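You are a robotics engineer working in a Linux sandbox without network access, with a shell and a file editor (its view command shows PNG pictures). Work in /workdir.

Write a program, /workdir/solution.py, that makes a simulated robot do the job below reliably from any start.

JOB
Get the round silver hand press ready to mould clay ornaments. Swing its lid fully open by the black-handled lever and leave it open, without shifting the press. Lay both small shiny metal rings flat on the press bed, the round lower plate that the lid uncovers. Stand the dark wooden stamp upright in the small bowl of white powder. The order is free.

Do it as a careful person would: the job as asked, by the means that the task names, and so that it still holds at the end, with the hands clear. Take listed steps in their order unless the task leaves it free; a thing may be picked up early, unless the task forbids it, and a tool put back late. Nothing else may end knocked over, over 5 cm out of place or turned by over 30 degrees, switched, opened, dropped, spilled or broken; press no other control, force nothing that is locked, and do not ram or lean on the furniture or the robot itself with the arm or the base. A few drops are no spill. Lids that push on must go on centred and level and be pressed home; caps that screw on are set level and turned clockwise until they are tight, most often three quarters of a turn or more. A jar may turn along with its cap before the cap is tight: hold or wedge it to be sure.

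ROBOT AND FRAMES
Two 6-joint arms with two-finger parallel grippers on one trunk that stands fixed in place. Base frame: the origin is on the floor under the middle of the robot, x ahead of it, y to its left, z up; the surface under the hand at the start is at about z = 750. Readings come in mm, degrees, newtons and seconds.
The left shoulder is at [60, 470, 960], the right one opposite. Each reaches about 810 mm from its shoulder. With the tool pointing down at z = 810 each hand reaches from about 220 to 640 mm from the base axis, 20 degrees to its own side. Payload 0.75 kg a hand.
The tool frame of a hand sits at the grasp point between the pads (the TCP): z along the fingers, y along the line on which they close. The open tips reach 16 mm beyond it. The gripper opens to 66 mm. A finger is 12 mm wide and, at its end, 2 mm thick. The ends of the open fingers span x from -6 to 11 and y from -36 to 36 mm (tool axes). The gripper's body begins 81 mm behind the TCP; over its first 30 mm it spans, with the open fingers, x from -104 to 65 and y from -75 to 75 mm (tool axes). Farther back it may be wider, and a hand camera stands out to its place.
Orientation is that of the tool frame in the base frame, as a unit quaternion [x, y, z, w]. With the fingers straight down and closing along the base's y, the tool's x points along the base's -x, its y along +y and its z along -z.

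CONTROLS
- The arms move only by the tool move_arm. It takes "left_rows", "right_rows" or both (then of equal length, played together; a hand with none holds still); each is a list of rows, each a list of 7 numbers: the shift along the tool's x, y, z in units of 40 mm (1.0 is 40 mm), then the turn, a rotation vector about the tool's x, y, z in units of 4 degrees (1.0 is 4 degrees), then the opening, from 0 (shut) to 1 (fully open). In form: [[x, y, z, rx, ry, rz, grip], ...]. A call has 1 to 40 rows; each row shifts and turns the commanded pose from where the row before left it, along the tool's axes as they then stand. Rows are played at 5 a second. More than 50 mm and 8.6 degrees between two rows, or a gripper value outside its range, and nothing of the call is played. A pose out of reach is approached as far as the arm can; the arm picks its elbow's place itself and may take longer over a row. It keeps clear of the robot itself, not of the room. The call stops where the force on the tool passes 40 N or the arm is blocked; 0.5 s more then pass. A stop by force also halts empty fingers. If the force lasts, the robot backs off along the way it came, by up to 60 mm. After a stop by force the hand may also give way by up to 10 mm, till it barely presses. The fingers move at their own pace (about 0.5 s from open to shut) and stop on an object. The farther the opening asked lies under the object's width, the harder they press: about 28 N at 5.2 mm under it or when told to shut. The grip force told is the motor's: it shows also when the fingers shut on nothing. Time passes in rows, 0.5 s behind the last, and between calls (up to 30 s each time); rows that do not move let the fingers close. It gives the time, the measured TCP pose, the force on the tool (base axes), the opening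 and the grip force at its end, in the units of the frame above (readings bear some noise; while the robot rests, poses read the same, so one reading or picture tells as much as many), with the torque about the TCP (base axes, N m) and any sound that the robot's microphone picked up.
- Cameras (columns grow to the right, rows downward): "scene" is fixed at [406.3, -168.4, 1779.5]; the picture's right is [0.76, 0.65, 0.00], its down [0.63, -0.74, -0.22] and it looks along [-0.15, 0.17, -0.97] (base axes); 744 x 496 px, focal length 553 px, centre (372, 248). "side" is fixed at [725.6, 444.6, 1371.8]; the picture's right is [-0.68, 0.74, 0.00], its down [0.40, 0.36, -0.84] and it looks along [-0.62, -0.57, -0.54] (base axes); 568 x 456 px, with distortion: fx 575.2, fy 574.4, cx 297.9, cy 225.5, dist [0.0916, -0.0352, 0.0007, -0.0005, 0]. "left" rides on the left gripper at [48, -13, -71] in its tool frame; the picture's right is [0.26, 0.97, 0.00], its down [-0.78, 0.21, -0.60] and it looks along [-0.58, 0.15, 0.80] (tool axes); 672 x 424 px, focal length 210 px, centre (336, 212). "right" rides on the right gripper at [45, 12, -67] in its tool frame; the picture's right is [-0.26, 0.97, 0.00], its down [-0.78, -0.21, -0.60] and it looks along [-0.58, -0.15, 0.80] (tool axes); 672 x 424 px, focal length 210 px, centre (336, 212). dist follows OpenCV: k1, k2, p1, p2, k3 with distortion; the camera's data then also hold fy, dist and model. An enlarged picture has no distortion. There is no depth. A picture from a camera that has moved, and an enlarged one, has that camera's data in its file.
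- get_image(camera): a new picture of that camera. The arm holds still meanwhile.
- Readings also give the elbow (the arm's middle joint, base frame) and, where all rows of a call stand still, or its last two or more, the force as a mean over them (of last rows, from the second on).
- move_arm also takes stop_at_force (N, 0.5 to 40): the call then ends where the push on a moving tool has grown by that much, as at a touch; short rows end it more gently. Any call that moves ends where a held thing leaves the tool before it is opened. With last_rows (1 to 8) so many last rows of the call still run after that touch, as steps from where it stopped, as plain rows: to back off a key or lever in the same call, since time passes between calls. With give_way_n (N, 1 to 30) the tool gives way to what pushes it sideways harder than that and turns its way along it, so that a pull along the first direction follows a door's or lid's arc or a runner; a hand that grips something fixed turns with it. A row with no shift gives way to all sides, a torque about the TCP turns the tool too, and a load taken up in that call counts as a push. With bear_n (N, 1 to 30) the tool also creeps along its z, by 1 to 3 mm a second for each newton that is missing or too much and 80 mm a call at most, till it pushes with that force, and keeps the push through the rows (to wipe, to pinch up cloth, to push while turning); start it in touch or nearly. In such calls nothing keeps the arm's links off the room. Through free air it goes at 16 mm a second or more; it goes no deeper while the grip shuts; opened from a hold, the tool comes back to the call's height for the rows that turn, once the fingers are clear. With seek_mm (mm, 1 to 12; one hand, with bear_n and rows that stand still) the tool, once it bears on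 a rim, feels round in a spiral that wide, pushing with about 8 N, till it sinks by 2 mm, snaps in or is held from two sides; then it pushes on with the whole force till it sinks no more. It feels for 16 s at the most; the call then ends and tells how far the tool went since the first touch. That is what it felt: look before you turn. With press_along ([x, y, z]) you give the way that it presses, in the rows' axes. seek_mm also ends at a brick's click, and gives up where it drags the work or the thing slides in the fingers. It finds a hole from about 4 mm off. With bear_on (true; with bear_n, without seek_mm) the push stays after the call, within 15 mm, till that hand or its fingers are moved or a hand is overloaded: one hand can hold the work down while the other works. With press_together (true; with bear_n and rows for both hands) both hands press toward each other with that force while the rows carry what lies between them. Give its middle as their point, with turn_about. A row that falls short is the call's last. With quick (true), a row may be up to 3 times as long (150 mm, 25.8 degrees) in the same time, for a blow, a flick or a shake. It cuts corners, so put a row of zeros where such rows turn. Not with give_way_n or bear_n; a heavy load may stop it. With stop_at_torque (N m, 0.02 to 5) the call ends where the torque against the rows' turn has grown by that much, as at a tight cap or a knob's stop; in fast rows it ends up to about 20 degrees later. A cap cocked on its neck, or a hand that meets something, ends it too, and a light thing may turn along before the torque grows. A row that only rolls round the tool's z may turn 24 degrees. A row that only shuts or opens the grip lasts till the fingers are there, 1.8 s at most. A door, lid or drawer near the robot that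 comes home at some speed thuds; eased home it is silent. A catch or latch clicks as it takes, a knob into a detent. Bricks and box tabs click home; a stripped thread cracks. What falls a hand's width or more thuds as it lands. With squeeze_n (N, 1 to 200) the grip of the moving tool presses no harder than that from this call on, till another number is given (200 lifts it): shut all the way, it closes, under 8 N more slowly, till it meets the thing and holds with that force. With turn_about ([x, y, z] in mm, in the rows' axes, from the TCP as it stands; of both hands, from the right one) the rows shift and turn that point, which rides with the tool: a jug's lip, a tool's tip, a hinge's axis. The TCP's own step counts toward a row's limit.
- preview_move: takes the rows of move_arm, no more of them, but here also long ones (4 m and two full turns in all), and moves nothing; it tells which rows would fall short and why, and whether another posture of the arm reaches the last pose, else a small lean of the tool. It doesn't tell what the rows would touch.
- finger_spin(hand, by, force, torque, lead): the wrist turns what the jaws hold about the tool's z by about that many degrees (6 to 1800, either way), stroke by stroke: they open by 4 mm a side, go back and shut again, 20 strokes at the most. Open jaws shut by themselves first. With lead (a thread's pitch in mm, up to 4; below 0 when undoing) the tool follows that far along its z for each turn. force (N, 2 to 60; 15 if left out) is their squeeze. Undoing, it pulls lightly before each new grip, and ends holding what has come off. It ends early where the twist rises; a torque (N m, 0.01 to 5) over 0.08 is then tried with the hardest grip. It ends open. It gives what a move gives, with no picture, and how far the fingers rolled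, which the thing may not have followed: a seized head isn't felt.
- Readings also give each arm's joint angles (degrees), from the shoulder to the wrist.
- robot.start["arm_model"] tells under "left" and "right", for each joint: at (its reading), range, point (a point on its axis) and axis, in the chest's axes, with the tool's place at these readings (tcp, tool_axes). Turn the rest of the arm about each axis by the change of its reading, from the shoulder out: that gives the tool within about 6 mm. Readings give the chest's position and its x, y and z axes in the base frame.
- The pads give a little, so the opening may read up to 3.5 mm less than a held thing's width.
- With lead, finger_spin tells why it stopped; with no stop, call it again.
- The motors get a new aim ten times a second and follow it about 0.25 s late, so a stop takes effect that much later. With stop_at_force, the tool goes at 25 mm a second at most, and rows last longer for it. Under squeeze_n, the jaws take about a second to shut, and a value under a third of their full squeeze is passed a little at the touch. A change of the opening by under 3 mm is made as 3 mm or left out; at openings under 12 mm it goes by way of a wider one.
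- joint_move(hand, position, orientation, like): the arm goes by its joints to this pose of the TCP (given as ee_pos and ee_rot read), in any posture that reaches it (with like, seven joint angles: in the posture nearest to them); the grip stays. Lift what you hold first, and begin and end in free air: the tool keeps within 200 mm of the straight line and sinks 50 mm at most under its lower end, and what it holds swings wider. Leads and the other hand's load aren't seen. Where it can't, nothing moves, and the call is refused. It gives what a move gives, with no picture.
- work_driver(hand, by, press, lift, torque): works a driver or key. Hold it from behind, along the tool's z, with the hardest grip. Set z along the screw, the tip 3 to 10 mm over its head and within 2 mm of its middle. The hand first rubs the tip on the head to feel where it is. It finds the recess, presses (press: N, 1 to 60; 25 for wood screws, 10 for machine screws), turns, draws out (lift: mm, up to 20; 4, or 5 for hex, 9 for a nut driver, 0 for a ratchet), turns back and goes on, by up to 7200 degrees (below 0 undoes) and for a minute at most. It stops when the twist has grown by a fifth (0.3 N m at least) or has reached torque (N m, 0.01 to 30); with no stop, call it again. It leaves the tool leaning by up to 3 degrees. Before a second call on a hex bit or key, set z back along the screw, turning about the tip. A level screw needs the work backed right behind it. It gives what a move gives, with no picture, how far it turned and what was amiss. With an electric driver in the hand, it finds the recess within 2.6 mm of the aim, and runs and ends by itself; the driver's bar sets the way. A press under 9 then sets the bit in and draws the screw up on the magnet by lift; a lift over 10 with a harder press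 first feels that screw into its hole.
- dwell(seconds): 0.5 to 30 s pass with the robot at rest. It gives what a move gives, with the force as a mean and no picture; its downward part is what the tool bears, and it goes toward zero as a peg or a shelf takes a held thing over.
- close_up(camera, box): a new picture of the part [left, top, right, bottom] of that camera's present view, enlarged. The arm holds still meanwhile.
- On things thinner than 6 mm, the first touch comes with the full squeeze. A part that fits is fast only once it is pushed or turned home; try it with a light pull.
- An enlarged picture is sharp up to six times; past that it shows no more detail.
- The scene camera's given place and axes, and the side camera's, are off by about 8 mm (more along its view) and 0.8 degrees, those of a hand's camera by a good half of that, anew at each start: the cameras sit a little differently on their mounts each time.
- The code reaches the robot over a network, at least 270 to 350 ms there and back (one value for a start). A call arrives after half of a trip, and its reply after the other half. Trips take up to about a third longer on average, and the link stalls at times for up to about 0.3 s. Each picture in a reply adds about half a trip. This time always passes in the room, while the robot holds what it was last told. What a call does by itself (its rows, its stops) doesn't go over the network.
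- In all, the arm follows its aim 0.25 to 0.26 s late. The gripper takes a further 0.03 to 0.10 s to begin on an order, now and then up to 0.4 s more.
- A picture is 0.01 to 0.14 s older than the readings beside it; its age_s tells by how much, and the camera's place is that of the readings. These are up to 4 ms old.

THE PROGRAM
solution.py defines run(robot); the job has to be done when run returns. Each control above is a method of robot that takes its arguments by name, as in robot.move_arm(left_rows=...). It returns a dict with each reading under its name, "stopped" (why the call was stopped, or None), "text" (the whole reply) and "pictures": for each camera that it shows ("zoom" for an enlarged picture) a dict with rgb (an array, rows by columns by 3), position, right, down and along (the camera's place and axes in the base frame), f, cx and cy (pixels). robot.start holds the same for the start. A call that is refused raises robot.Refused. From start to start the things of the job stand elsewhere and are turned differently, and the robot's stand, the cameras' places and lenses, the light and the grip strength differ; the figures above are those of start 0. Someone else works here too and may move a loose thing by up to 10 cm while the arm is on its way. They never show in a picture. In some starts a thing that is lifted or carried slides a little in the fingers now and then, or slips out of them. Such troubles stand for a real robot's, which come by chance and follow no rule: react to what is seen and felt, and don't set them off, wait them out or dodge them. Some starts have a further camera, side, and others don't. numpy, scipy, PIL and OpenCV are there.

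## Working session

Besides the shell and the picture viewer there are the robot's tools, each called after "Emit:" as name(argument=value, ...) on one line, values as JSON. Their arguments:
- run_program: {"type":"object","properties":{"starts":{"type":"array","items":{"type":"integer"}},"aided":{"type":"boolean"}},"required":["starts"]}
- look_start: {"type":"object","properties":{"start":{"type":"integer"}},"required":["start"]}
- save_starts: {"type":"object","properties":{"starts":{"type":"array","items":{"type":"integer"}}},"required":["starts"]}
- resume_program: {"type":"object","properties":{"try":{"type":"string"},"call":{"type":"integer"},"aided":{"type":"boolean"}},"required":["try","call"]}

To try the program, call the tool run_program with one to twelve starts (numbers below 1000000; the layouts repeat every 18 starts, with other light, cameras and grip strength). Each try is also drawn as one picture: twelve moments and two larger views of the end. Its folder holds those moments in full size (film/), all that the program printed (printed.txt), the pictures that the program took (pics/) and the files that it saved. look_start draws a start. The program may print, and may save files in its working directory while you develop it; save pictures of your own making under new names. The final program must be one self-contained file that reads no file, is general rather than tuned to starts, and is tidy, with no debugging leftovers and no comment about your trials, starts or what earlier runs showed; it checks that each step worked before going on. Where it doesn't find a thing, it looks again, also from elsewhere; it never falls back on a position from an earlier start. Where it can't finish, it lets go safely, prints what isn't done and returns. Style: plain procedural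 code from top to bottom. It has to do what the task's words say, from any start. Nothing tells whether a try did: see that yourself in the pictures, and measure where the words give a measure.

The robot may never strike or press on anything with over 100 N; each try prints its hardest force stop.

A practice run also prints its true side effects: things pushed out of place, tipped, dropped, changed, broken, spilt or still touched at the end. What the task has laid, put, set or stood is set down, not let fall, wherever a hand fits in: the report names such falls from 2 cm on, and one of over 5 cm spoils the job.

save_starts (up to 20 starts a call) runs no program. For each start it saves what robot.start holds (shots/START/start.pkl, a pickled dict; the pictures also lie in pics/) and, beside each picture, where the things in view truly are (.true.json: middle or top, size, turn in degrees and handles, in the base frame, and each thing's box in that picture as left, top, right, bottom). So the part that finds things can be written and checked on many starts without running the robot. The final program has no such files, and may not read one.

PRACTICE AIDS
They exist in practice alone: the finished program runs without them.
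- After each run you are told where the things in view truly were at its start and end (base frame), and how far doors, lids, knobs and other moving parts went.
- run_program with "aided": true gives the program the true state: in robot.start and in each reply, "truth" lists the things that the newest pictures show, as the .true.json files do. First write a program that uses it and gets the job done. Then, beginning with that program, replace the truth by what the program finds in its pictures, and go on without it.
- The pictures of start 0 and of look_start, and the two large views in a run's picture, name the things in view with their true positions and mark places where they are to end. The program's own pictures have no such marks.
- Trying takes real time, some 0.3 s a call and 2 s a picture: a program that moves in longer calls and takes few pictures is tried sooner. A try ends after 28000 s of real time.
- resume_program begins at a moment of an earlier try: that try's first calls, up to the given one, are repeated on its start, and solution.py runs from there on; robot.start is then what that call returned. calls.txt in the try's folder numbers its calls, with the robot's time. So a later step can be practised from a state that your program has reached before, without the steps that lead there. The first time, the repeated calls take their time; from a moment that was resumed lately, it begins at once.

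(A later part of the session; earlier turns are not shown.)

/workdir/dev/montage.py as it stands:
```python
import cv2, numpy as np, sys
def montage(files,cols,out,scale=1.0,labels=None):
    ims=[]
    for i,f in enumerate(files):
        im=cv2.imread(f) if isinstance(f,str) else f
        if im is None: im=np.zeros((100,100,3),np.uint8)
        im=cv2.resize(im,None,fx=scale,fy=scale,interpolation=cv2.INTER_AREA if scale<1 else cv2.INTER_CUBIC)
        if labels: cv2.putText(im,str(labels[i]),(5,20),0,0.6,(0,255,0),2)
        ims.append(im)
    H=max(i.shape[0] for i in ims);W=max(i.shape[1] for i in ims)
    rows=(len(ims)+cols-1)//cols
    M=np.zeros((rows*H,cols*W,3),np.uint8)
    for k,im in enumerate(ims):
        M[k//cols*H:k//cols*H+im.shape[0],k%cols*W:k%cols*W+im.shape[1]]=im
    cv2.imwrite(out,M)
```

```bash
cd /workdir && sed -n 470,910p dev/main.py; cat dev/hook.py
```

```text
    for view in views:
        view["p"], view["R"] = camera_pose(view["arm"], view["q"], view["arm"]["fix"])
        view.pop("maps", None)
    return np.bincount(owner[pairs[abs(e[:, 0]) < 1]].ravel(), minlength=2).min()


# ---------------------------------------------------------------- finding things

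def ramp(value, zero, one):
    return np.clip((value - zero) / (one - zero), 0, 1)


def cue_maps(view):
    """A sharp and a soft stack of maps: free, edge direction (two), dark red, white, black."""
    if "maps" not in view:
        rgb, free = cv2.GaussianBlur(view["rgb"].astype(np.float32), (0, 0), 0.7), free_pixels(view)
        r, g, b = np.moveaxis(rgb, 2, 0)
        hue, light, warm = (g - b) / np.maximum(r - b, 1), rgb.mean(2), (r - b) / (r + 10)
        wood = free & (warm > 0.37) & (r > 90)
        wood_hue, wood_light = (np.median(hue[wood]), np.median(light[wood])) if wood.sum() > 2000 else (0.44, 120)
        red = ramp(wood_hue - hue, 0.03, 0.12) * ramp(light / wood_light, 1.05, 0.8) * ramp(warm, 0.1, 0.25)
        white = ramp(b / wood_light, 1.1, 1.6) * ramp(warm, 0.3, 0.15)
        black = ramp(light / wood_light, 0.85, 0.55) * ramp(warm, 0.5, 0.3)
        gy, gx = np.gradient(np.log(rgb + 25), axis=(0, 1))
        view["maps"] = []
        for blur in (0.6, 1.4):
            a, c, t = [cv2.GaussianBlur(m.sum(2), (0, 0), blur) for m in (gx * gx - gy * gy, 2 * gx * gy, gx * gx + gy * gy)]
            t = np.sqrt(t * (t + 0.012)) + 1e-6
            maps = np.stack([free, a / t, c / t, red, white, black], 2) * free[..., None]
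            view["maps"].append(np.pad(maps.astype(np.float32), ((1, 1), (1, 1), (0, 0))))
    return view["maps"]


def cues_at(view, soft, points):
    maps = cue_maps(view)[soft]
    uv = view["c"].astype(np.float32) + 1.5 + view["f"] * points[..., :2] / np.maximum(points[..., 2:], 1)
    return maps[np.clip(uv[..., 1], 0, maps.shape[0] - 1).astype(int), np.clip(uv[..., 0], 0, maps.shape[1] - 1).astype(int)]


def likeness(views, name, poses, soft=False):
    """From 0 to 1: how well the views show the thing at each of these poses."""
    model, poses = SHAPES[name], np.atleast_2d(poses)
    turns = np.swapaxes(Rot.from_rotvec(poses[:, 3:], degrees=True).as_matrix(), 1, 2)
    edge, edge_seen, colour, colour_seen = np.zeros((4, len(poses)))
    for view in views:
        origin = (poses[:, :3] - view["p"]) @ view["R"]
        near = length(origin) < 560
        R, origin = (turns[near] @ view["R"]).astype(np.float32), origin[near, None].astype(np.float32)
        p, t = origin + model["edges"][:, 0] @ R, model["edges"][:, 1] @ R
        tx, ty = np.moveaxis(t[..., :2] * p[..., 2:] - p[..., :2] * t[..., 2:], 2, 0)
        cue = cues_at(view, soft, p)
        edge[near] += ((cue[..., 1] * (ty * ty - tx * tx) - cue[..., 2] * 2 * tx * ty) / (tx * tx + ty * ty + 1e-6)).mean(1)
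        edge_seen[near] += cue[..., 0].mean(1)
        if model["colour"]:
            cue = cues_at(view, soft, origin + model["skin"] @ R)
            colour[near] += cue[..., model["colour"]].mean(1)
            colour_seen[near] += cue[..., 0].mean(1)
    least = 0.55 + 0.1 * len(views)
    edge = np.maximum(edge, 0) / np.maximum(edge_seen, least)
    return np.sqrt(edge * colour / np.maximum(colour_seen, least)) if model["colour"] else edge


def refine(score, pose, spread):
    """Improve a pose along the axes that have a spread; returns the pose and its score."""
    free = np.flatnonzero(spread)
    basis = np.eye(6)[free]
    step, value = search(lambda s: score(pose + s @ basis), np.zeros(len(free)), np.array(spread)[free],
                         300 * len(free), 3 + len(free))
    return pose + step @ basis, value


def grid(things, low, high, step=3.0):
    """Upright poses all over a patch of the table, each on what lies there."""
    poses = np.stack(np.meshgrid(*[np.arange(a, b + 1, step) for a, b in zip(low, high)], 0, 0, 0, 0), -1).reshape(-1, 6)
    poses[:, 2] = floor_at(things, poses)
    return poses


def scan(views, name, poses, spread=(2, 2, 0, 0, 0, 0)):
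    """The best of these poses, refined, and its score."""
    values = np.concatenate([likeness(views, name, part, True) for part in np.array_split(poses, len(poses) // 20000 + 1)])
    found = []
    for _ in range(3):
        best = poses[values.argmax()]
        values[length(poses - best) < 10] = -1
        found.append(refine(lambda tries: likeness(views, name, tries), best, spread))
    return max(found, key=lambda f: f[1])


def find_thing(views, things, name, low, high):
    """Pose and score of a thing: upright if it is seen so, else askew or on its side."""
    poses = grid(things, low, high)
    for other in set(LOOSE) & set(things) - {name}:
        poses = poses[length(poses[:, :2] - things[other][:2]) > 15]
    found = [scan(views, name, poses)]
    if name in LOOSE and found[0][1] < SURE[name] + 0.1:
        radius, lean = LOOSE[name][2:]
        sides = [np.r_[0, 0, radius, rot(heading * Z) @ Y * lean] for heading in range(0, 360, 20)]
        for tries in (poses + 8 * np.eye(6)[2], np.vstack([poses[::3] + side for side in sides])):
            pose, value = scan(views, name, tries, (3, 3, 3, 8, 8, 0))
            found.append((pose, value - 0.1))
    return max(found, key=lambda f: f[1])


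def lid_poses(states):
    """Lid poses of press states [x, y, z, lid angle, 0, turn]."""
    turns = Rot.from_rotvec(np.outer(states[:, 5], Z), degrees=True)
    lids = turns * Rot.from_rotvec(np.outer(-states[:, 3], X), degrees=True)
    return np.c_[states[:, :3] + turns.apply(HINGE), lids.as_rotvec(degrees=True)]


def find_press(views):
    """State and score of the press. The shut lid or the bare bed gives its middle, the black handle the rest."""
    def lid_score(states):
        return likeness(views, "lid", lid_poses(states))

    def open_score(states):
        return np.sqrt(lid_score(states) * likeness(views, "press", states * [1, 1, 1, 0, 0, 1]))

    found = []
    for name, score, angles, play in (("disc", lid_score, [0], 0), ("press", open_score, range(20, 110, 4), 2)):
        middle, _ = scan(views, name, grid({}, *AREA))
        states = middle + [[0, 0, 0, angle, 0, turn] for angle in angles for turn in range(-180, 180, 2)]
        found.append(refine(score, states[score(states).argmax()], [2, 2, 0, play, 0, 1]))
    return max(found, key=lambda f: f[1])


def find_all(views):
    """Poses of the things that these views show for sure."""
    things = {}
    state, value = find_press(views)
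    note("   press", state, value)
    if value > SURE["press"]:
        things["press"], things["lid"] = state * [1, 1, 1, 0, 0, 1], lid_poses(state[None])[0]
    for name in ("bowl", *LOOSE):
        pose, value = find_thing(views, things, name, *AREA)
        note("   " + name, pose, value)
        if value > SURE[name]:
            things[name] = pose
    return things


def survey(robot, arm, things):
    """Find all things anew; while one is missing, look again from other places."""
    stations = list(SURVEY)
    if "press" in things:
        stations.append((*(things["press"][:2] - [170, 90]), 960, 55, 45))
    views, rng = tour(robot, arm, things, stations), np.random.default_rng()
    found = find_all(views)
    for _ in range(2):
        if len(found) == 6:
            break
        views = views[-6:] + tour(robot, arm, things, SECOND_LOOK + rng.uniform(-1, 1, (3, 5)) * [20, 40, 0, 15, 5] + [0, 0, 20, 0, 0])
        found = max(found, find_all(views), key=len)
    return found


# ---------------------------------------------------------------- the lid

def lean_of(pose):
    return np.degrees(np.arccos(np.clip(rot(pose[3:])[2, 2], -1, 1)))


def swing(press, angles, heading):
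    """Tool poses that hold the handle from the side, one finger under it and one over it."""
    poses = []
    for angle in angles:
        lid, share = lid_pose(press, angle), angle / LID_STOP
        z = rot(press[3:]) @ frame(heading + (-15 - heading) * share, 56 + 6 * share)[:, 2]
        y = unit(np.cross(z, rot(lid[3:])[:, 1]))
        poses.append((placed(HANDLE, lid) + 8 * z, np.c_[np.cross(y, z), y, z]))
    return poses


def open_lid(robot, arm, things):
    """Swing the lid open with the handle loose between the fingers, so that they cannot drag the press."""
    press, angle, points = things["press"], lean_of(things["lid"]), clutter(things, "press", "lid")

    def merit(heading):
        poses = swing(press, np.linspace(angle, LID_STOP, 6), heading)
        p, R = poses[0]
        return min(comfort(arm, poses), clearance([(p, R), (p - 45 * R[:, 2], R)], 40, points))

    value, heading = first_good((-28, -35, -43, -20), merit)
    note("lid heading", heading, value)
    if value <= 0:
        raise Trouble("there is no room for the hand at the handle")
    p, R = swing(press, [angle], heading)[0]
    travel(robot, arm, things, p - 55 * R[:, 2] + 25 * Z, R)
    move(robot, arm, p - 45 * R[:, 2], R, SLOW, 2)
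    view = look(robot, arm)
    lid, value = refine(lambda poses: likeness([view], "lid", poses), things["lid"], [3, 3, 3, 0, 0, 0])
    note("lid seen", lid - things["lid"], value)
    set_grip(robot, arm, 40)
    try:
        if move(robot, arm, p, R, CREEP, 2) > 8:
            raise Trouble("the fingers did not get round the handle")
        note("at handle", tool(arm)[0] - p)
        view = look(robot, arm)
        set_grip(robot, arm, 25)
        stops = 0
        while angle < LID_STOP - 2:
            end = min(angle + 15 + angle, angle + 40, LID_STOP - 2)
            try:
                follow(robot, arm, swing(press, angle + (end - angle) * eased((end - angle) / 3), heading))
                angle = end
                note("swing", angle, tool(arm)[0] - swing(press, [angle], heading)[0][0], arm["opening"])
                view = look(robot, arm)
            except Trouble:
                stops += 1
                if stops > 3:
                    raise
                angle = min(range(105), key=lambda a: length(swing(press, [a], heading)[0][0] - tool(arm)[0]))
        things["lid"] = lid_pose(press, LID_STOP)
    finally:
        for opening in (31, 37, 46):
            set_grip(robot, arm, opening, 1)
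        p, R = tool(arm)
        move(robot, arm, p - 70 * R[:, 2], R, SLOW)
        view = look(robot, arm)


# ---------------------------------------------------------------- loose things

def bearing(arm, p):
    d = p[:2] - arm["point"][0, :2]
    return np.degrees(np.arctan2(d[1], d[0]))


def above(p, R):
    """Where the hand waits over a grip: clear of the things, with the grip in the camera's view."""
    return p + np.r_[-30 * R[:2, 2], max(TABLE + 78 - p[2], 45)]


def grip_point(things, name, R):
    """Where the TCP goes to grip a thing: far enough back for the fingertips to miss what it stands on."""
    p = placed(LOOSE[name][0] * Z, things[name])
    return p + max(floor_at(things, p) + 21 - p[2], 0) * R[:, 2] / R[2, 2]


def held_pose(pose, p, R):
    """Pose of a thing in the axes of the tool, once the fingers have centred it."""
    foot, axis = (pose[:3] - p) @ R, rot(pose[3:])[:, 2] @ R
    return np.array([foot[0], 0, foot[2], 0, 180 + np.degrees(np.arctan2(-axis[0], -axis[2])), 0])


def standing(name, held, spot, heading):
    """Tool pose that stands a held thing on a spot, as upright as the hand can lean."""
    tilt = np.clip(held[4] - 180, -40, 48)
    R = frame(heading, tilt)
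    return spot - R @ held[:3] + LOOSE[name][2] * abs(np.sin(np.radians(held[4] - 180 - tilt))) * Z, R


def goal_spots(things, name):
    """Where a thing may end, each spot with the most that it is worth. The first ring is best at the back."""
    if name == "stamp":
        return [(np.r_[things["bowl"][:2], POWDER], AMPLE)]
    taken = [things[other] for other in LOOSE if other != name and other in things and things[other][2] > BED - 5]
    spots = [(np.r_[things["press"][:2], BED] + radius * rot(turn * Z)[:, 0], AMPLE if taken or abs(turn) < 60 else 7)
             for radius in ((27, 38) if name == "large ring" else (35, 44)) for turn in (0, 180, -45, 45, 135, -135, -90, 90)]
    return [(spot, worth) for spot, worth in spots if all(length(spot[:2] - pose[:2]) > 58 for pose in taken)]


def plan_put(arm, things, name, held, spots):
    """Merit, and the spot and heading, for setting a held thing down."""
    points = clutter(things, name, "press")

    def merit(option):
        p, R = standing(name, held, *option[:2])
        poses = [(p, R), (above(p, R), R)]
        room = clearance(poses, LOOSE[name][1] + 12, points)
        return min(room, comfort(arm, poses), option[2]) if room > 0 else -99

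    value, option = first_good([(spot, bearing(arm, spot) + turn, worth) for spot, worth in spots
                                for turn in (0, -25, 25, -50, 50, -75, 75)], merit)
    return value, option[:2]


def plan_pick(arms, things, name, failures):
    """The arm and tool axes for a grip from which the thing can also be set down at its goal."""
    pose, points, opening = things[name], clutter(things, name), min(LOOSE[name][1] + 20, OPEN)
    axis, puts, rng = rot(pose[3:])[:, 2], {}, np.random.default_rng()
    if lean_of(pose) < 20:
        options = [(arm, frame(bearing(arm, pose) + turn, tilt)) for tilt in (12, 22, 2, 30, 37) for arm in arms
                   for turn in (0, -20, 20, -40, 40, -60, 60, -80, 80)]
    else:
        options = [(arm, frame(np.degrees(np.arctan2(axis[1], axis[0])) + turn, tilt)) for turn in (0, 180)
                   for tilt in (-35, 35, -20, 20, 0) for arm in arms]

    def merit(option):
        arm, R = option
        p = grip_point(things, name, R)
        poses, held = [(p, R), (above(p, R), R)], held_pose(pose, p, R)
        value = min(clearance(poses, opening, points), comfort(arm, poses), (78 - abs(held[4] - 184)) / 2)
        if value <= 0:
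            return value
        key = arm["hand"], round(held[4])
        if key not in puts:
            puts[key] = plan_put(arm, things, name, held, goal_spots(things, name))[0]
        return min(value, puts[key], AMPLE) * rng.uniform(1 - min(0.3 * failures, 0.6), 1)

    value, option = first_good(options, merit)
    if value <= 0:
        raise Trouble("no hand has the reach and the room to move the " + name)
    note(name, "plan", option[0]["hand"], value, np.degrees(np.arctan2(-option[1][0, 1], option[1][1, 1])), np.degrees(np.arcsin(-option[1][2, 0])))
    return option


def holds(arm, name):
    return LOOSE[name][1] - 9 < arm["opening"] < LOOSE[name][1] + 4 and arm["grip"] == 0


def pick(robot, arm, things, name, R):
    """Grip a thing after a close look at it; returns its pose in the tool's axes."""
    hover = above(grip_point(things, name, R), R)
    travel(robot, arm, things, hover + 20 * Z, R)
    set_grip(robot, arm, LOOSE[name][1] + 20)
    move(robot, arm, hover, R, SLOW, 2.5)
    pose, value = scan([look(robot, arm)], name, things[name] + grid({}, (-15, -15), (15, 15)) * [1, 1, 0, 0, 0, 0])
    note(name, "seen", pose - things[name], value)
    if value < SURE[name] or length(pose - things[name]) > 15:
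        raise Trouble("the %s is no longer where it was" % name)
    things[name] = pose
    p = grip_point(things, name, R)
    move(robot, arm, (p + 3 * above(p, R)) / 4, R, CREEP, 1.5)
    if move(robot, arm, p, R, CREEP, 3) > 7:
        raise Trouble("the fingers did not get down beside the " + name)
    note(name, "miss", tool(arm)[0] - p)
    set_grip(robot, arm, 0, 7)
    note(name, "opening", arm["opening"])
    if not holds(arm, name):
        set_grip(robot, arm, LOOSE[name][1] + 20)
        raise Trouble("the fingers did not close on the " + name)
    return held_pose(pose, *tool(arm))


def carry(robot, arm, things, name, held, spots):
    """Bring a held thing over one of the spots and see how it sits in the fingers by then."""
    value, option = plan_put(arm, things, name, held, spots)
    if value <= -4:
        raise Trouble("there is no room to set the %s down" % name)
    note(name, "put", option[0], option[1], value)
    p, R = standing(name, held, *option)
    travel(robot, arm, things, p + (24 if name == "stamp" else 14) * Z, R, (name, held))
    view = look(robot, arm)
    if not holds(arm, name):
        raise Trouble("the %s slipped out of the fingers" % name)
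    lens = in_tool_axes(view)
    seen, value = refine(lambda poses: likeness([lens], name, poses), held, [4, 1, 4, 0, 6, 0])
    note(name, "held", held, seen - held, value, arm["opening"])
    return (seen if value > SURE[name] else held), *option, view


def set_down(robot, arm, name, held, spot, heading):
    p, R = standing(name, held, spot, heading)
    move(robot, arm, p + 10 * Z, R, CREEP, 2)
    move(robot, arm, p - Z, R, CREEP, 3)
    note(name, "down", tool(arm)[0] - p)
    view = look(robot, arm)
    if tool(arm)[0][2] - p[2] > 10:
        raise Trouble("the %s did not get down to its place" % name)
    set_grip(robot, arm, LOOSE[name][1] + 12, 5)
    p, R = tool(arm)
    move(robot, arm, above(p, R), R, CREEP)


def move_thing(robot, arm, things, name, R):
    """Take a thing to its goal; if that fails with the thing still in hand, set it back where it stood."""
    held = pick(robot, arm, things, name, R)
    try:
        held, spot, heading, view = carry(robot, arm, things, name, held, goal_spots(things, name))
        if name == "stamp":
            bowl, value = find_thing([view], {}, "bowl", spot[:2] - 12, spot[:2] + 12)
            note("bowl seen", bowl - things["bowl"], value)
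        set_down(robot, arm, name, held, spot, heading)
        things[name] = np.r_[spot, 0, 0, 0]
    finally:
        if holds(arm, name):
            origin = np.r_[things[name][:2], floor_at(things, things[name])]
            set_down(robot, arm, name, *carry(robot, arm, things, name, held, [(origin, AMPLE)])[:3])


# ---------------------------------------------------------------- the job

def is_done(things, step):
    base = "bowl" if step == "stamp" else "press"
    if step not in things or base not in things:
        return False
    if step == "lid":
        return lean_of(things["lid"]) > LID_STOP - 4
    pose = things[step]
    return (length(pose[:2] - things[base][:2]) < (22 if step == "stamp" else 52) and lean_of(pose) < 8
            and abs(pose[2] - floor_at(things, pose)) < 5)


def can_begin(things, step):
    return step in things and (step == "lid" or ("bowl" in things if step == "stamp" else is_done(things, "lid")))


def run(robot):
    left, right = arms = [make_arm(robot.start, hand) for hand in ("left", "right")]
    views = [make_view(arm, robot.start["pictures"][arm["hand"]]) for arm in arms]
    visit(robot, right, {}, PARK["right"])
    views += tour(robot, left, {}, LEFT_TOUR)
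    visit(robot, left, {}, PARK["left"])
    views += tour(robot, right, {}, SURVEY + SECOND_LOOK)
    note("matches", calibrate(arms, views), left["fix"], right["fix"])
    things = find_all([view for view in views if view["arm"] is right])

    failures = dict.fromkeys(("lid", "stamp", "large ring", "small ring"), 0)
    for _ in range(12):
        if all(is_done(things, step) for step in failures):
            break
        steps = [step for step in failures if can_begin(things, step) and not is_done(things, step)]
        if steps:
            step = min(steps, key=failures.get)
            arm = left
            note("STEP", step)
            try:
                if step != "lid":
                    arm, R = plan_pick((right, left), things, step, failures[step])
                if arm is left and not visit(robot, right, things, PARK["right"]):
                    raise Trouble("the right arm is in the way")
                if step == "lid":
                    open_lid(robot, arm, things)
                else:
                    move_thing(robot, arm, things, step, R)
            except (Trouble, robot.Refused) as trouble:
                print("%s: %s" % (step, trouble))
            failures[step] += 1
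            if arm is left:
                visit(robot, left, things, PARK["left"])
        things = survey(robot, right, things)

    visit(robot, right, things, PARK["right"])
    left_undone = [step for step in failures if not is_done(things, step)]
    print("Not done: " + ", ".join(left_undone) if left_undone else "The press is ready.")


import pickle, traceback, time
np.set_printoptions(precision=1, suppress=True, linewidth=200)
LOG, _look, _run, NOTES, _take, _find_all, FOUND, LAST = [], look, run, [], take_readings, find_all, [], {}
_print = print


def note(*a):
    NOTES.append(" ".join(("%.2f" % x) if isinstance(x, float) else str(x) for x in a))


def print(*a):
    note("PRINT", *a); _print(*[str(x)[:110] for x in a])


def take_readings(arm, reply):
    _take(arm, reply)
    f = length(np.array(reply[arm["hand"] + "_ft_force"]))
    if f > 24 or reply.get("stopped") or "heard" in reply.get("text", ""):
        note("  !!", reply["time"], arm["hand"], "force", np.array(reply[arm["hand"] + "_ft_force"]), "q", arm["q"], reply.get("stopped"), [l for l in reply.get("text", "").split("\n") if "heard" in l])


def look(robot, arm):
    r = robot.get_image(camera=arm["hand"])
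    v = make_view(arm, r["pictures"][arm["hand"]])
    T = {t["name"]: t for t in r.get("truth", [])}
    LOG.append((v, T, tool(arm)))
    v["index"] = len(LOG) - 1
    news = []
    for k, t in T.items():
        if k in ("press lid", "press bed", "small ring form", "middle ring form", "flower clay stamp", "chalk powder bowl"):
            s = t["now"] if k == "press lid" else (t["top"], t["yaw"]) if k == "press bed" else (t["centre"], t["tilt"])
            if LAST.get(k) != s:
                news.append("%s %s" % (k, s)); LAST[k] = s
    if news:
        note("  pic", len(LOG) - 1, arm["hand"], "; ".join(news))
    return v


def find_all(views):
    t = time.process_time()
    found = _find_all(views)
    FOUND.append([v.get("index") for v in views])
    note("  survey", FOUND[-1], "cpu %.1f" % (time.process_time() - t))
    return found


def run(robot):
    try:
        _run(robot)
    except Exception:
        note(traceback.format_exc()); _print(traceback.format_exc()[-400:])
    for v, _, _ in LOG:
        v.pop("maps", None)
    pickle.dump(LOG, open("log.pkl", "wb")); pickle.dump(FOUND, open("found.pkl", "wb"))
    open("notes.txt", "w").write("\n".join(NOTES) + "\n")
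```

```bash
cd /workdir && cat dev/show.py; cat runs/009_start10/notes.txt | head -150
```

```text
import sys, pickle, cv2, numpy as np
sys.path.insert(0,'/workdir/dev')
from montage import montage
run=sys.argv[1]; idx=[int(a) for a in sys.argv[2].split(',')]
cols=int(sys.argv[3]) if len(sys.argv)>3 else 2
scale=float(sys.argv[4]) if len(sys.argv)>4 else 1.0
L=pickle.load(open(f'/workdir/runs/{run}/log.pkl','rb'))
montage([L[i][0]['rgb'][...,::-1].copy() for i in idx],cols,'/workdir/dev/out.png',scale,[str(i) for i in idx])
for i in idx:
    p,R=L[i][2]
    print(i,'tool',np.round(p,1),'z',np.round(R[:,2],2),{k:((t.get('now',t.get('centre',t.get('top'))),t.get('tilt',''))) for k,t in L[i][1].items() if 'ring' in k or 'stamp' in k or k in('chalk bowl','press lid','press bed')})
  pic 0 left press lid -0.0; small ring form ([281.0, 44.0, 762.0], 0); press bed ([460.0, 90.0, 771.0], 0.0); middle ring form ([309.0, -145.0, 762.0], 0); flower clay stamp ([280.0, -55.0, 773.0], 0); chalk powder bowl ([435.0, -333.0, 768.0], 0)
  !! 54.90 right force [ -6.7 -24.7  -5.1] q [71.8 34.5 62.6 -8.6 77.1 53.2] None []
matches 711 [ 0.8  0.3 -0.3 -2.4  1.3  1.4 -0.7 -0.9  1.9 -0.3  0.3  0.1] [ 0.7  0.4 -0.2 -1.9  1.  -1.1 -0.9 -2.5 -0.9 -0.4 -0.4  0.5]
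   press [453.9  89.9 750.    0.    0.    0.6] 0.78
   bowl [ 431.  -330.5  750.     0.     0.     0. ] 0.86
   stamp [276.1 -55.2 750.    0.    0.    0. ] 0.58
   large ring [ 306.1 -143.2  750.     0.     0.     0. ] 0.81
   small ring [278.5  44.4 750.    0.    0.    0. ] 0.78
  survey [None, 6, 7, 8, 9, 10, 11, 12, 13] cpu 8.5
STEP lid
lid heading -28 9.85
lid seen [ 7.3 -4.1 -5.5  0.   0.   0. ] 0.35
at handle [-1.1 -1.1 -1.1]
swing 15.00 [-2.7  1.1 -4.7] 24.80
  pic 16 left press lid 12.3
swing 45.00 [-1.2 -1.3  1.4] 24.80
  pic 17 left press lid 43.5; press bed ([461.0, 89.0, 771.0], 1.0)
swing 85.00 [0.9 0.3 3.1] 24.60
  pic 18 left press lid 84.6
swing 103.00 [0.3 1.7 1.5] 24.60
  pic 19 left press lid 104.5
  pic 20 left press lid 105.0
  !! 153.30 right force [ -7.5 -22.7  -4.6] q [71.2 34.1 63.  -6.9 75.8 54.5] None []
   press [454.6  87.6 750.  104.8   0.   -0.3] 0.65
   bowl [ 431.  -329.6  750.     0.     0.     0. ] 0.85
   stamp [275.9 -55.5 750.    0.    0.    0. ] 0.58
   large ring [ 306.2 -143.5  750.     0.     0.     0. ] 0.80
   small ring [277.6  45.4 750.    0.    0.    0. ] 0.76
  survey [21, 22, 23, 24, 25, 26] cpu 5.6
STEP stamp
stamp plan right 10.00 62.48 12.00
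stamp seen [0.6 1.8 0.  0.  0.  0. ] 0.61
stamp miss [ 1.8 -0.4 -0.6]
stamp opening 18.20
stamp put [ 431.  -329.6  760. ] 20.73 10.00
  pic 28 right flower clay stamp ([435.0, -325.0, 809.0], 5)
stamp held [  9.6   0.   34.6   0.  192.4   0. ] [-4.4 -0.3  1.7  0.  -5.8  0. ] 0.74 17.70
bowl seen [ 0.2 -1.   0.   0.   0.   0. ] 0.65
stamp down [1.1 1.9 0.6]
  pic 29 right flower clay stamp ([434.0, -327.0, 786.0], 1)
  pic 30 right flower clay stamp ([433.0, -327.0, 786.0], 1)
   press [454.6  87.9 750.  104.4   0.   -0.1] 0.65
   bowl [ 433.  -330.5  750.     0.     0.     0. ] 0.66
   stamp [ 431.6 -327.   760.     0.     0.     0. ] 0.63
   large ring [ 306.3 -143.9  750.     0.     0.     0. ] 0.79
   small ring [277.3  45.  750.    0.    0.    0. ] 0.77
  survey [30, 31, 32, 33, 34, 35] cpu 5.5
STEP large ring
large ring plan left 10.00 -68.15 30.00
  pic 36 left middle ring form ([318.0, -197.0, 762.0], 0)
large ring seen [  1.  -21.7   0.    0.    0.    0. ] 0.28
PRINT large ring: the large ring is no longer where it was
  pic 38 right flower clay stamp ([433.0, -327.0, 786.0], 2)
  !! 280.10 right force [ -7.  -23.7  -4.7] q [71.2 33.7 63.9 -7.  75.3 54.3] None []
   press [454.7  87.8 750.  104.5   0.   -0.2] 0.66
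   bowl [ 431.3 -329.5  750.     0.     0.     0. ] 0.68
   stamp [ 430.8 -327.   760.     0.     0.     0. ] 0.66
   large ring [ 314.6 -195.7  750.     0.     0.     0. ] 0.77
   small ring [277.9  45.3 750.    0.    0.    0. ] 0.77
  survey [37, 38, 39, 40, 41, 42] cpu 5.8
STEP small ring
small ring plan left 10.00 -62.86 12.00
small ring seen [-0.  -1.2  0.   0.   0.   0. ] 0.92
small ring miss [-0.1  0.1  0.7]
small ring opening 40.00
small ring put [489.7  87.8 771. ] -41.67 10.00
  pic 44 left small ring form ([492.0, 89.0, 794.0], 1)
small ring held [  4.2   0.   21.7   0.  192.1   0. ] [ 0.5 -0.1 -1.4  0.   0.3  0. ] 0.88 40.00
small ring down [-0.3 -0.7  0.4]
  pic 45 left small ring form ([494.0, 86.0, 783.0], 0)
   press [454.9  89.7 750.  104.2   0.   -0.4] 0.63
   bowl [ 431.1 -329.6  750.     0.     0.     0. ] 0.68
   stamp [ 431.2 -327.3  760.     0.     0.     0. ] 0.65
   large ring [ 316.  -195.9  750.     0.     0.     0. ] 0.75
   small ring [ 222.6 -393.4  786.5   -1.8   84.2    0. ] 0.84
  survey [46, 47, 48, 49, 50, 51] cpu 9.4
STEP large ring
large ring plan right 9.83 6.96 37.00
large ring seen [-4.6 -0.1  0.   0.   0.   0. ] 0.76
large ring miss [-0.2  1.4 -0. ]
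large ring opening 55.20
large ring put [427.9  89.7 771. ] 56.68 10.00
  !! 408.20 right force [-14.2 -21.8   3.4] q [56.1 52.3 63.8  1.4 26.2  1.7] None []
  pic 53 right middle ring form ([433.0, 90.0, 794.0], 1); flower clay stamp ([433.0, -327.0, 785.0], 2)
large ring held [  9.2   0.   19.3   0.  217.1   0. ] [-1.3 -1.   2.9  0.  -1.1  0. ] 0.85 55.20
  !! 410.20 right force [-14.4 -21.3   3.4] q [56.1 52.6 63.   1.4 27.8  1.7] None []
  !! 413.30 right force [-15.3 -22.3   3.5] q [56.  52.9 62.6  1.7 27.9  1.1] None []
  !! 414.80 right force [17.1 24.2 -7.7] q [56.  52.2 63.1  1.7 27.4  1.2] None []
large ring down [-1.   1.  -1.3]
  pic 54 right middle ring form ([431.0, 92.0, 784.0], 1)
  !! 422.50 right force [14.5 19.6 -7.7] q [56.4 45.2 70.1  1.6 26.9  2.1] None []
  pic 55 right middle ring form ([431.0, 92.0, 783.0], 0)
  pic 56 right flower clay stamp ([434.0, -327.0, 785.0], 2)
  !! 448.20 right force [ -7.5 -22.8  -5. ] q [71.  33.7 64.  -6.7 75.3 53.9] None []
   press [455.5  88.6 750.  104.9   0.   -0.6] 0.64
   bowl [ 432.8 -329.5  750.     0.     0.     0. ] 0.67
   stamp [ 431.1 -326.8  760.     0.     0.     0. ] 0.65
   large ring [ 275.9 -378.4  764.6    2.3  -96.1    0. ] 0.79
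   small ring [ 281.6 -479.9  732.4    1.5  -96.1    0. ] 0.79
  survey [55, 56, 57, 58, 59, 60] cpu 15.1
STEP small ring
PRINT small ring: no hand has the reach and the room to move the small ring
   press [455.9  88.7 750.  104.9   0.   -0.4] 0.64
   bowl [ 431.  -329.3  750.     0.     0.     0. ] 0.70
   stamp [ 431.7 -327.   760.     0.     0.     0. ] 0.67
   large ring [ 221.8 -379.8  775.1   -5.2   85.5    0. ] 0.79
   small ring [ 222.3 -397.1  782.8   -3.2   85.4    0. ] 0.81
  survey [61, 62, 63, 64, 65, 66] cpu 13.0
STEP large ring
PRINT large ring: no hand has the reach and the room to move the large ring
   press [455.6  88.5 750.  105.1   0.   -0.5] 0.63
   bowl [ 431.8 -329.7  750.     0.     0.     0. ] 0.70
   stamp [ 431.3 -327.5  760.     0.     0.     0. ] 0.66
   large ring [ 221.4 -377.   779.8   -5.7   85.5    0. ] 0.78
   small ring [ 276.5 -386.   763.3    2.9  -95.6    0. ] 0.77
  survey [67, 68, 69, 70, 71, 72] cpu 12.5
STEP small ring
PRINT small ring: no hand has the reach and the room to move the small ring
   press [455.1  88.9 750.  104.    0.   -0.1] 0.63
   bowl [ 431.4 -329.5  750.     0.     0.     0. ] 0.68
   stamp [ 431.5 -327.   760.     0.     0.     0. ] 0.65
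   large ring [ 276.3 -395.7  758.2    2.9  -95.5    0. ] 0.80
   small ring [ 222.6 -393.3  788.    -1.6   84.2    0. ] 0.83
  survey [73, 74, 75, 76, 77, 78] cpu 31.6
STEP large ring
PRINT large ring: no hand has the reach and the room to move the large ring
  !! 634.10 right force [ -7.5 -24.2  -5.5] q [71.4 33.7 63.8 -6.8 75.2 54.8] None []
   press [454.9  88.9 750.  103.9   0.   -0.1] 0.64
   bowl [ 432.8 -329.2  750.     0.     0.     0. ] 0.68
   stamp [ 431.4 -327.2  760.     0.     0.     0. ] 0.66
   large ring [ 275.8 -376.2  765.1    3.3  -96.1    0. ] 0.80
   small ring [ 222.9 -394.7  787.6   -1.3   83.8    0. ] 0.83
  survey [79, 80, 81, 82, 83, 84] cpu 12.5
STEP small ring
small ring plan right 1.26 0.89 -20.00
  pic 85 right flower clay stamp ([434.0, -327.0, 785.0], 3)
small ring seen [-6.1 -6.9  0.   0.   0.   0. ] 0.92
small ring miss [0.2 1.5 0.4]
small ring opening 0.00
PRINT small ring: the fingers did not close on the small ring
  pic 86 right flower clay stamp ([435.0, -327.0, 785.0], 4)
  pic 87 right flower clay stamp ([435.0, -327.0, 785.0], 5)
  !! 699.20 right force [ -7.6 -23.4  -4.5] q [71.2 33.4 64.8 -6.9 74.8 54.6] None []
   press [454.6  88.7 750.  104.1   0.   -0.1] 0.63
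   bowl [ 429.5 -331.   750.     0.     0.     0. ] 0.66
   stamp [ 433.2 -327.3  760.     0.     0.     0. ] 0.64
   large ring [ 270.1 -381.9  763.1    1.5  -94.9    0. ] 0.80
   small ring [ 269.1 -397.   781.5    6.9  -92.8    0. ] 0.83
  survey [86, 87, 88, 89, 90, 91] cpu 13.3
STEP large ring
```

```bash
cd /workdir && python dev/show.py 009_start10 55,56,57,58,59,60 2 1.2 >/dev/null
```

```text
(no output)
```

View /workdir/dev/out.png

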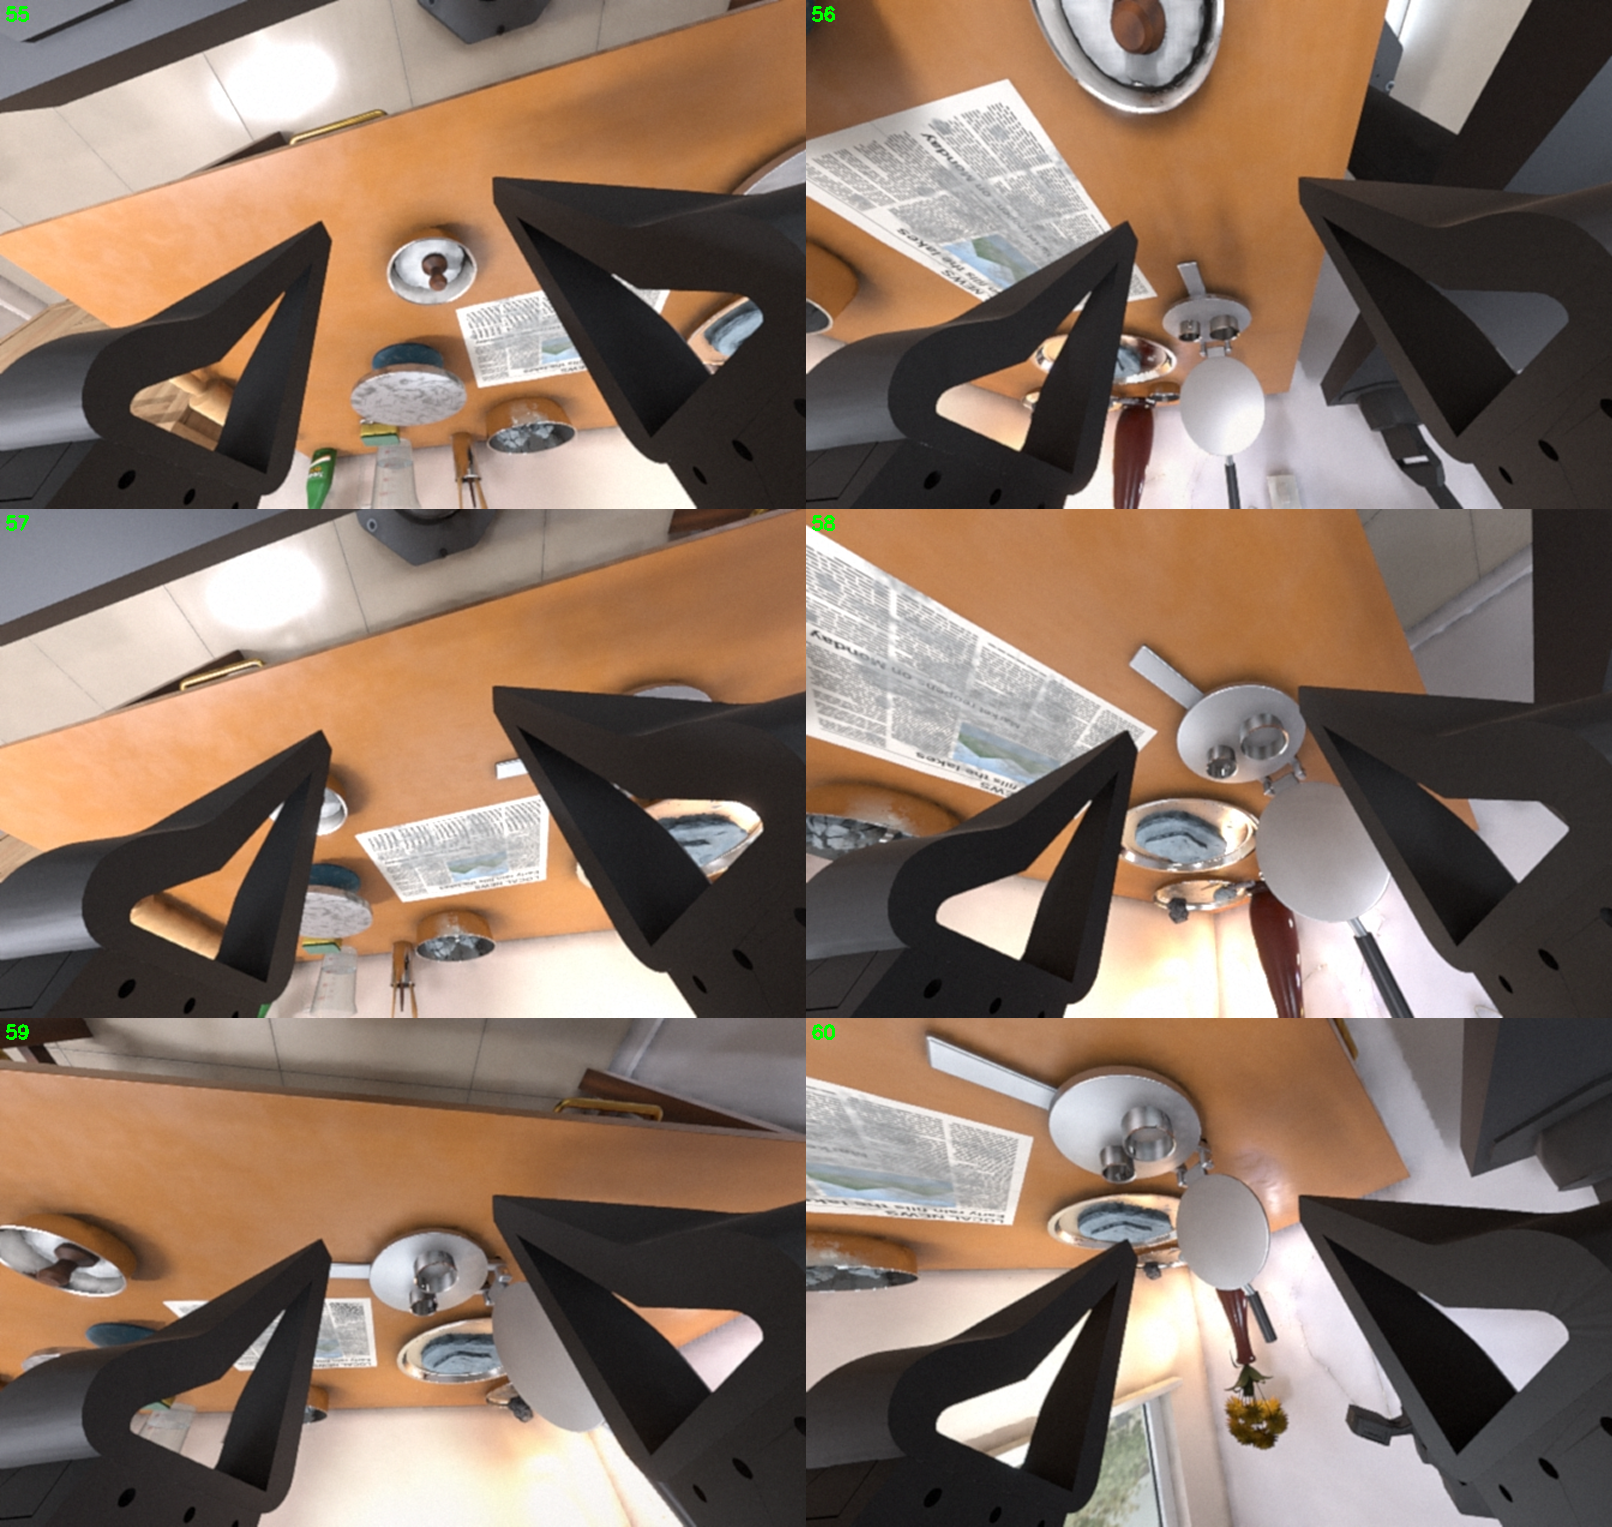

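```bash
cd /workdir/dev && cat lid3.py; echo ------; cat fric2.py; echo -----; cat dry.py; echo; cat tab.py; grep -n "!!" ../runs/009_start0/notes.txt | head -20; ls ../runs/009_start3 ../runs/008_start3
```

```text
from lid2 import *
import lid2, main
arm=arms[0]
for px,py in ((460,-10),(410,-10),(460,40),(460,90)):
  press=np.array([px,py,750,0,0,0.])
  tab=np.array([[x,y,750.] for x in range(px-250,px+50,12) for y in range(py-220,py+100,12)])
  base=np.vstack([placed(SHAPES['press']['bulk'],press),tab])
  for gy in (-215,-230):
    lid2.HANDLE_GRIP[1]=gy
    res=[]
    for d0 in itertools.product((-50,-42,-35,-28,-20),(50,56,62,68)):
        for d1 in ((-15,62),):
            sg=1 if pose(press,0,d0)[2]@frame(*d0)[:,1]>0 else -1
            P=swing(press,angles,d0,d1,sg)
            path=solve(arm,P,np.array([50.,30,80,0,50,0]))
            if path is None: continue
            roll=[np.degrees(np.arccos(abs(R[0,1]))) for p,R in P]
            lean=[np.degrees(np.arcsin(abs(R[:,2]@rot(lid_pose(press,a)[3:])[:,1]))) for a,(p,R) in zip(angles,P)]
            cl=[clearance([q],38 if a==0 else 26,np.vstack([base,placed(LIDP,lid_pose(press,a))])) for a,q in zip(angles,P)]
            e,j2,pit,lim=path[:,2].min(),path[:,1].max(),abs(path[:,4]).min(),abs(path[:,[3,5]]).max()
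            m=min((e-30)/2,(67-j2)*3,(min(roll)-25)/2,min(cl),pit-3,170-lim)
            res.append((m,d0,d1,np.array([e,j2,pit,lim]),np.array(roll),np.array(lean),np.array(cl)))
    res.sort(key=lambda r:-r[0])
    for r in res[:3]: print(px,py,gy,'%.1f'%r[0],*r[1:])
------
import sys; sys.path.insert(0,'dev')
from k2 import *
np.set_printoptions(precision=2)
D=[]
for i,st in enumerate((0,3,5,8,10,17)):
    log,fr=pickle.load(open(f'runs/006_start{st}/log.pkl','rb')); S=pickle.load(open(f'shots/{st}/start.pkl','rb'))
    for k,(h,q0,q,c,n,step,F,t) in enumerate(fr):
        if step>20: continue
        a=make_arm(S,h); p,R,J=forward(a,q)
        D.append((2*i+(h=='left'),q-q0,c-q,J,R,q,step,k))
for j in range(6):
    X=[];y=[];K=[]
    for g,d,l,J,R,q,step,k in D:
        if abs(d[j])<.4: continue
        s=np.sign(d[j]); T=J[2,j]/10; oh=np.eye(12)[g]
        X.append(np.r_[s,s*abs(T),T,s*(step==16),oh]); y.append(l[j]); K.append(k)
    X=np.array(X);y=np.array(y);K=np.array(K); w=np.linalg.solve(X.T@X+1e-2*np.eye(16),X.T@y); e=y-X@w
    rep=np.concatenate([e[K==k]-e[K==k].mean() for k in set(K)])
    print(j,w[:4],'bias',w[4:],'rms',e.std().round(2),'within move',rep.std().round(2))
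log,fr=pickle.load(open(f'runs/006_start0/log.pkl','rb')); a=make_arm(pickle.load(open(f'shots/0/start.pkl','rb')),'right')
for k,(h,q0,q,c,n,step,F,t) in enumerate(fr):
    if h=='right': print(k,n,step,q-q0,c-q,forward(a,q)[2][2,1].round(1),forward(a,c)[0]-forward(a,q)[0])
-----
import sys,pickle,time,os
os.chdir('/workdir'); sys.path.insert(0,'/workdir/dev')
import main
from main import *
from tab import truth
np.set_printoptions(precision=0, suppress=True, linewidth=200)
S=pickle.load(open('shots/0/start.pkl','rb'))
class Robot:
    class Refused(Exception): pass
W={}; ST={}
def follow(robot,arm,poses,learn=0):
    path=solve(arm,poses,arm['q']); low,high=arm['range'].T
    if path is None or (path<low+2).any() or (path>high-2).any(): raise Trouble('reach %s'%(None if path is None else (path.min(0),path.max(0)),))
    assert len(poses)<=36
    ST['rows']+=len(poses)+6
    ST['e']=min(ST['e'],path[:,2].min()); ST['j2']=max(ST['j2'],path[:,1].max())
    ST['dq']=max(ST['dq'],abs(np.diff(np.vstack([arm['q'],path]),axis=0)).max())
    if os.environ.get('DQ') and abs(np.diff(np.vstack([arm['q'],path]),axis=0)).max()>10.5: print('     dq',arm['hand'],arm['q'],path[-1],'minpitch',abs(path[:,4]).min().round(),abs(np.diff(np.vstack([arm['q'],path]),axis=0)).max(0))
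    c=clearance(poses,arm['opening'],clutter(W,*ST['skip']))
    ST['c']=min(ST['c'],c); ST['z']=max(ST['z'],max(p[2] for p,R in poses) if arm['grip']==0 else 0)
    arm['q']=arm['aim']=path[-1]
def set_grip(robot,arm,o,rows=3):
    arm['grip']=min(o,66); arm['opening']=arm['grip'] or LOOSE[ST['name']][1]-1
main.follow=follow; main.set_grip=set_grip; main.look=lambda r,a:{'arm':a}
main.refine=lambda score,pose,spread:(pose,1.0)
main.scan=lambda views,name,poses,spread=0:(W[name],1.0)
main.find_thing=lambda views,things,name,a,b:(W[name],1.0)
N=[]
main.note=lambda *a: N.append(' '.join('%.0f'%x if isinstance(x,float) else str(x) for x in a)) if (a[0]=='lid heading' or len(a)>1 and isinstance(a[1],str) and a[1] in('plan','put')) else None
def layout(i):
    T=truth(i); g=lambda n,z=750:np.r_[(T[n].get('centre') or T[n].get('top'))[:2],z,0,0,0.]
    w={'press':g('press bed'),'large ring':g('middle ring form'),'small ring':g('small ring form'),'stamp':g('flower clay stamp'),'bowl':g('chalk powder bowl') if 'chalk powder bowl' in T else np.array([380,-330,750,0,0,0.])}
    w['lid']=lid_pose(w['press'],0); return w
def fresh(name,skip): ST.update(rows=0,e=180,j2=-99,c=99,dq=0,z=0,name=name,skip=skip); N.clear()
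def play(w,steps=('lid','stamp','large ring','small ring'),quiet=False):
    W.clear(); W.update(w); r=Robot(); bad=0
    left,right=arms=[make_arm(S,h) for h in('left','right')]
    fresh('',())
    visit(r,right,{},PARK['right']); visit(r,left,{},PARK['left'])
    for step in steps:
        fresh('',()); 
        for st in SURVEY+[(*(W["press"][:2] - [170, 90]), 960, 55, 45)]: visit(r,right,W,st)
        sv=dict(ST)
        fresh(step,(step,'press') if step!='lid' else ('lid',)); t=time.time(); arm=left; msg=''
        try:
            if step!='lid': arm,R=plan_pick((right,left),W,step,0)
            if arm is left: visit(r,right,W,PARK['right'])
            open_lid(r,arm,W) if step=='lid' else move_thing(r,arm,W,step,R)
        except Trouble as e: msg='!!!! '+str(e); bad+=1
        if step!='lid': ST['skip']=(step,'press')
        else: ST['skip']=()
        if arm is left: visit(r,left,W,PARK['left'])
        if not quiet or msg: print('  %-10s'%step,' | '.join(n.replace(step,'') for n in N),'|| e %.0f j2 %.0f dq %.0f c %.0f z %.0f rows %d cpu %.1f; survey c %.0f dq %.0f'%(ST['e'],ST['j2'],ST['dq'],ST['c'],ST['z'],ST['rows'],time.time()-t,sv['c'],sv['dq']),msg)
    return bad
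if __name__=='__main__':
    for i in map(int,sys.argv[1:]):
        print(i); play(layout(i))

import json,pickle,glob,sys,numpy as np
def truth(i):
    T={}
    for f in glob.glob(f'shots/{i}/pics/*.true.json'):
        for t in json.load(open(f))['things']: T[t['name']]=t
    return T
if __name__=='__main__':
  for i in sorted(int(d.split('/')[1]) for d in glob.glob('shots/*')):
    T=truth(i); s=pickle.load(open(f'shots/{i}/start.pkl','rb'))
    print(i,list(s['pictures']),'L',s['left_ee_pos'],s['left_ee_rot'],'R',s['right_ee_pos'],s['right_ee_rot'],'chest',s['chest position'],s['arm_model']['left']['point'][1],s['arm_model']['right']['point'][1])
    p=s['pictures']['scene']; print('   scene',p['position'],p['along'],p['f'],p['rgb'].shape, p.get('dist'), [ (c,s['pictures'][c]['f'],s['pictures'][c]['rgb'].shape,s['pictures'][c].get('dist')) for c in ('left','right')])
    for n,t in sorted(T.items()):
        print('     ',n,{k:v for k,v in t.items() if k not in('name','box','moves','tilt')})
13:  !! 104.50 left force [  7.7 -22.9 -13.2] q [ 66.5  46.3  74.9 -77.3  35.2  39.3] None []
57:  !! 268.90 left force [ 15.5 -18.6  -5.9] q [49.1 45.5 71.  -2.2 49.2  5.5] None []
75:  !! 362.20 left force [ 17.3 -19.5  -6. ] q [48.7 48.1 65.2 -2.2 56.1  5.7] None []
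76:  !! 365.60 left force [ 17.4 -18.8  -6.5] q [48.7 49.1 65.4 -2.2 54.7  5.8] None []
79:  !! 371.50 left force [ 16.1 -18.5  -5.6] q [48.7 43.7 66.8 -2.2 58.7  5.9] None []
../runs/008_start3:
calls.txt
film
film.png
notes.txt
pics
printed.txt
solution.py

../runs/009_start3:
calls.txt
film
film.png
pics
printed.txt
solution.py
```

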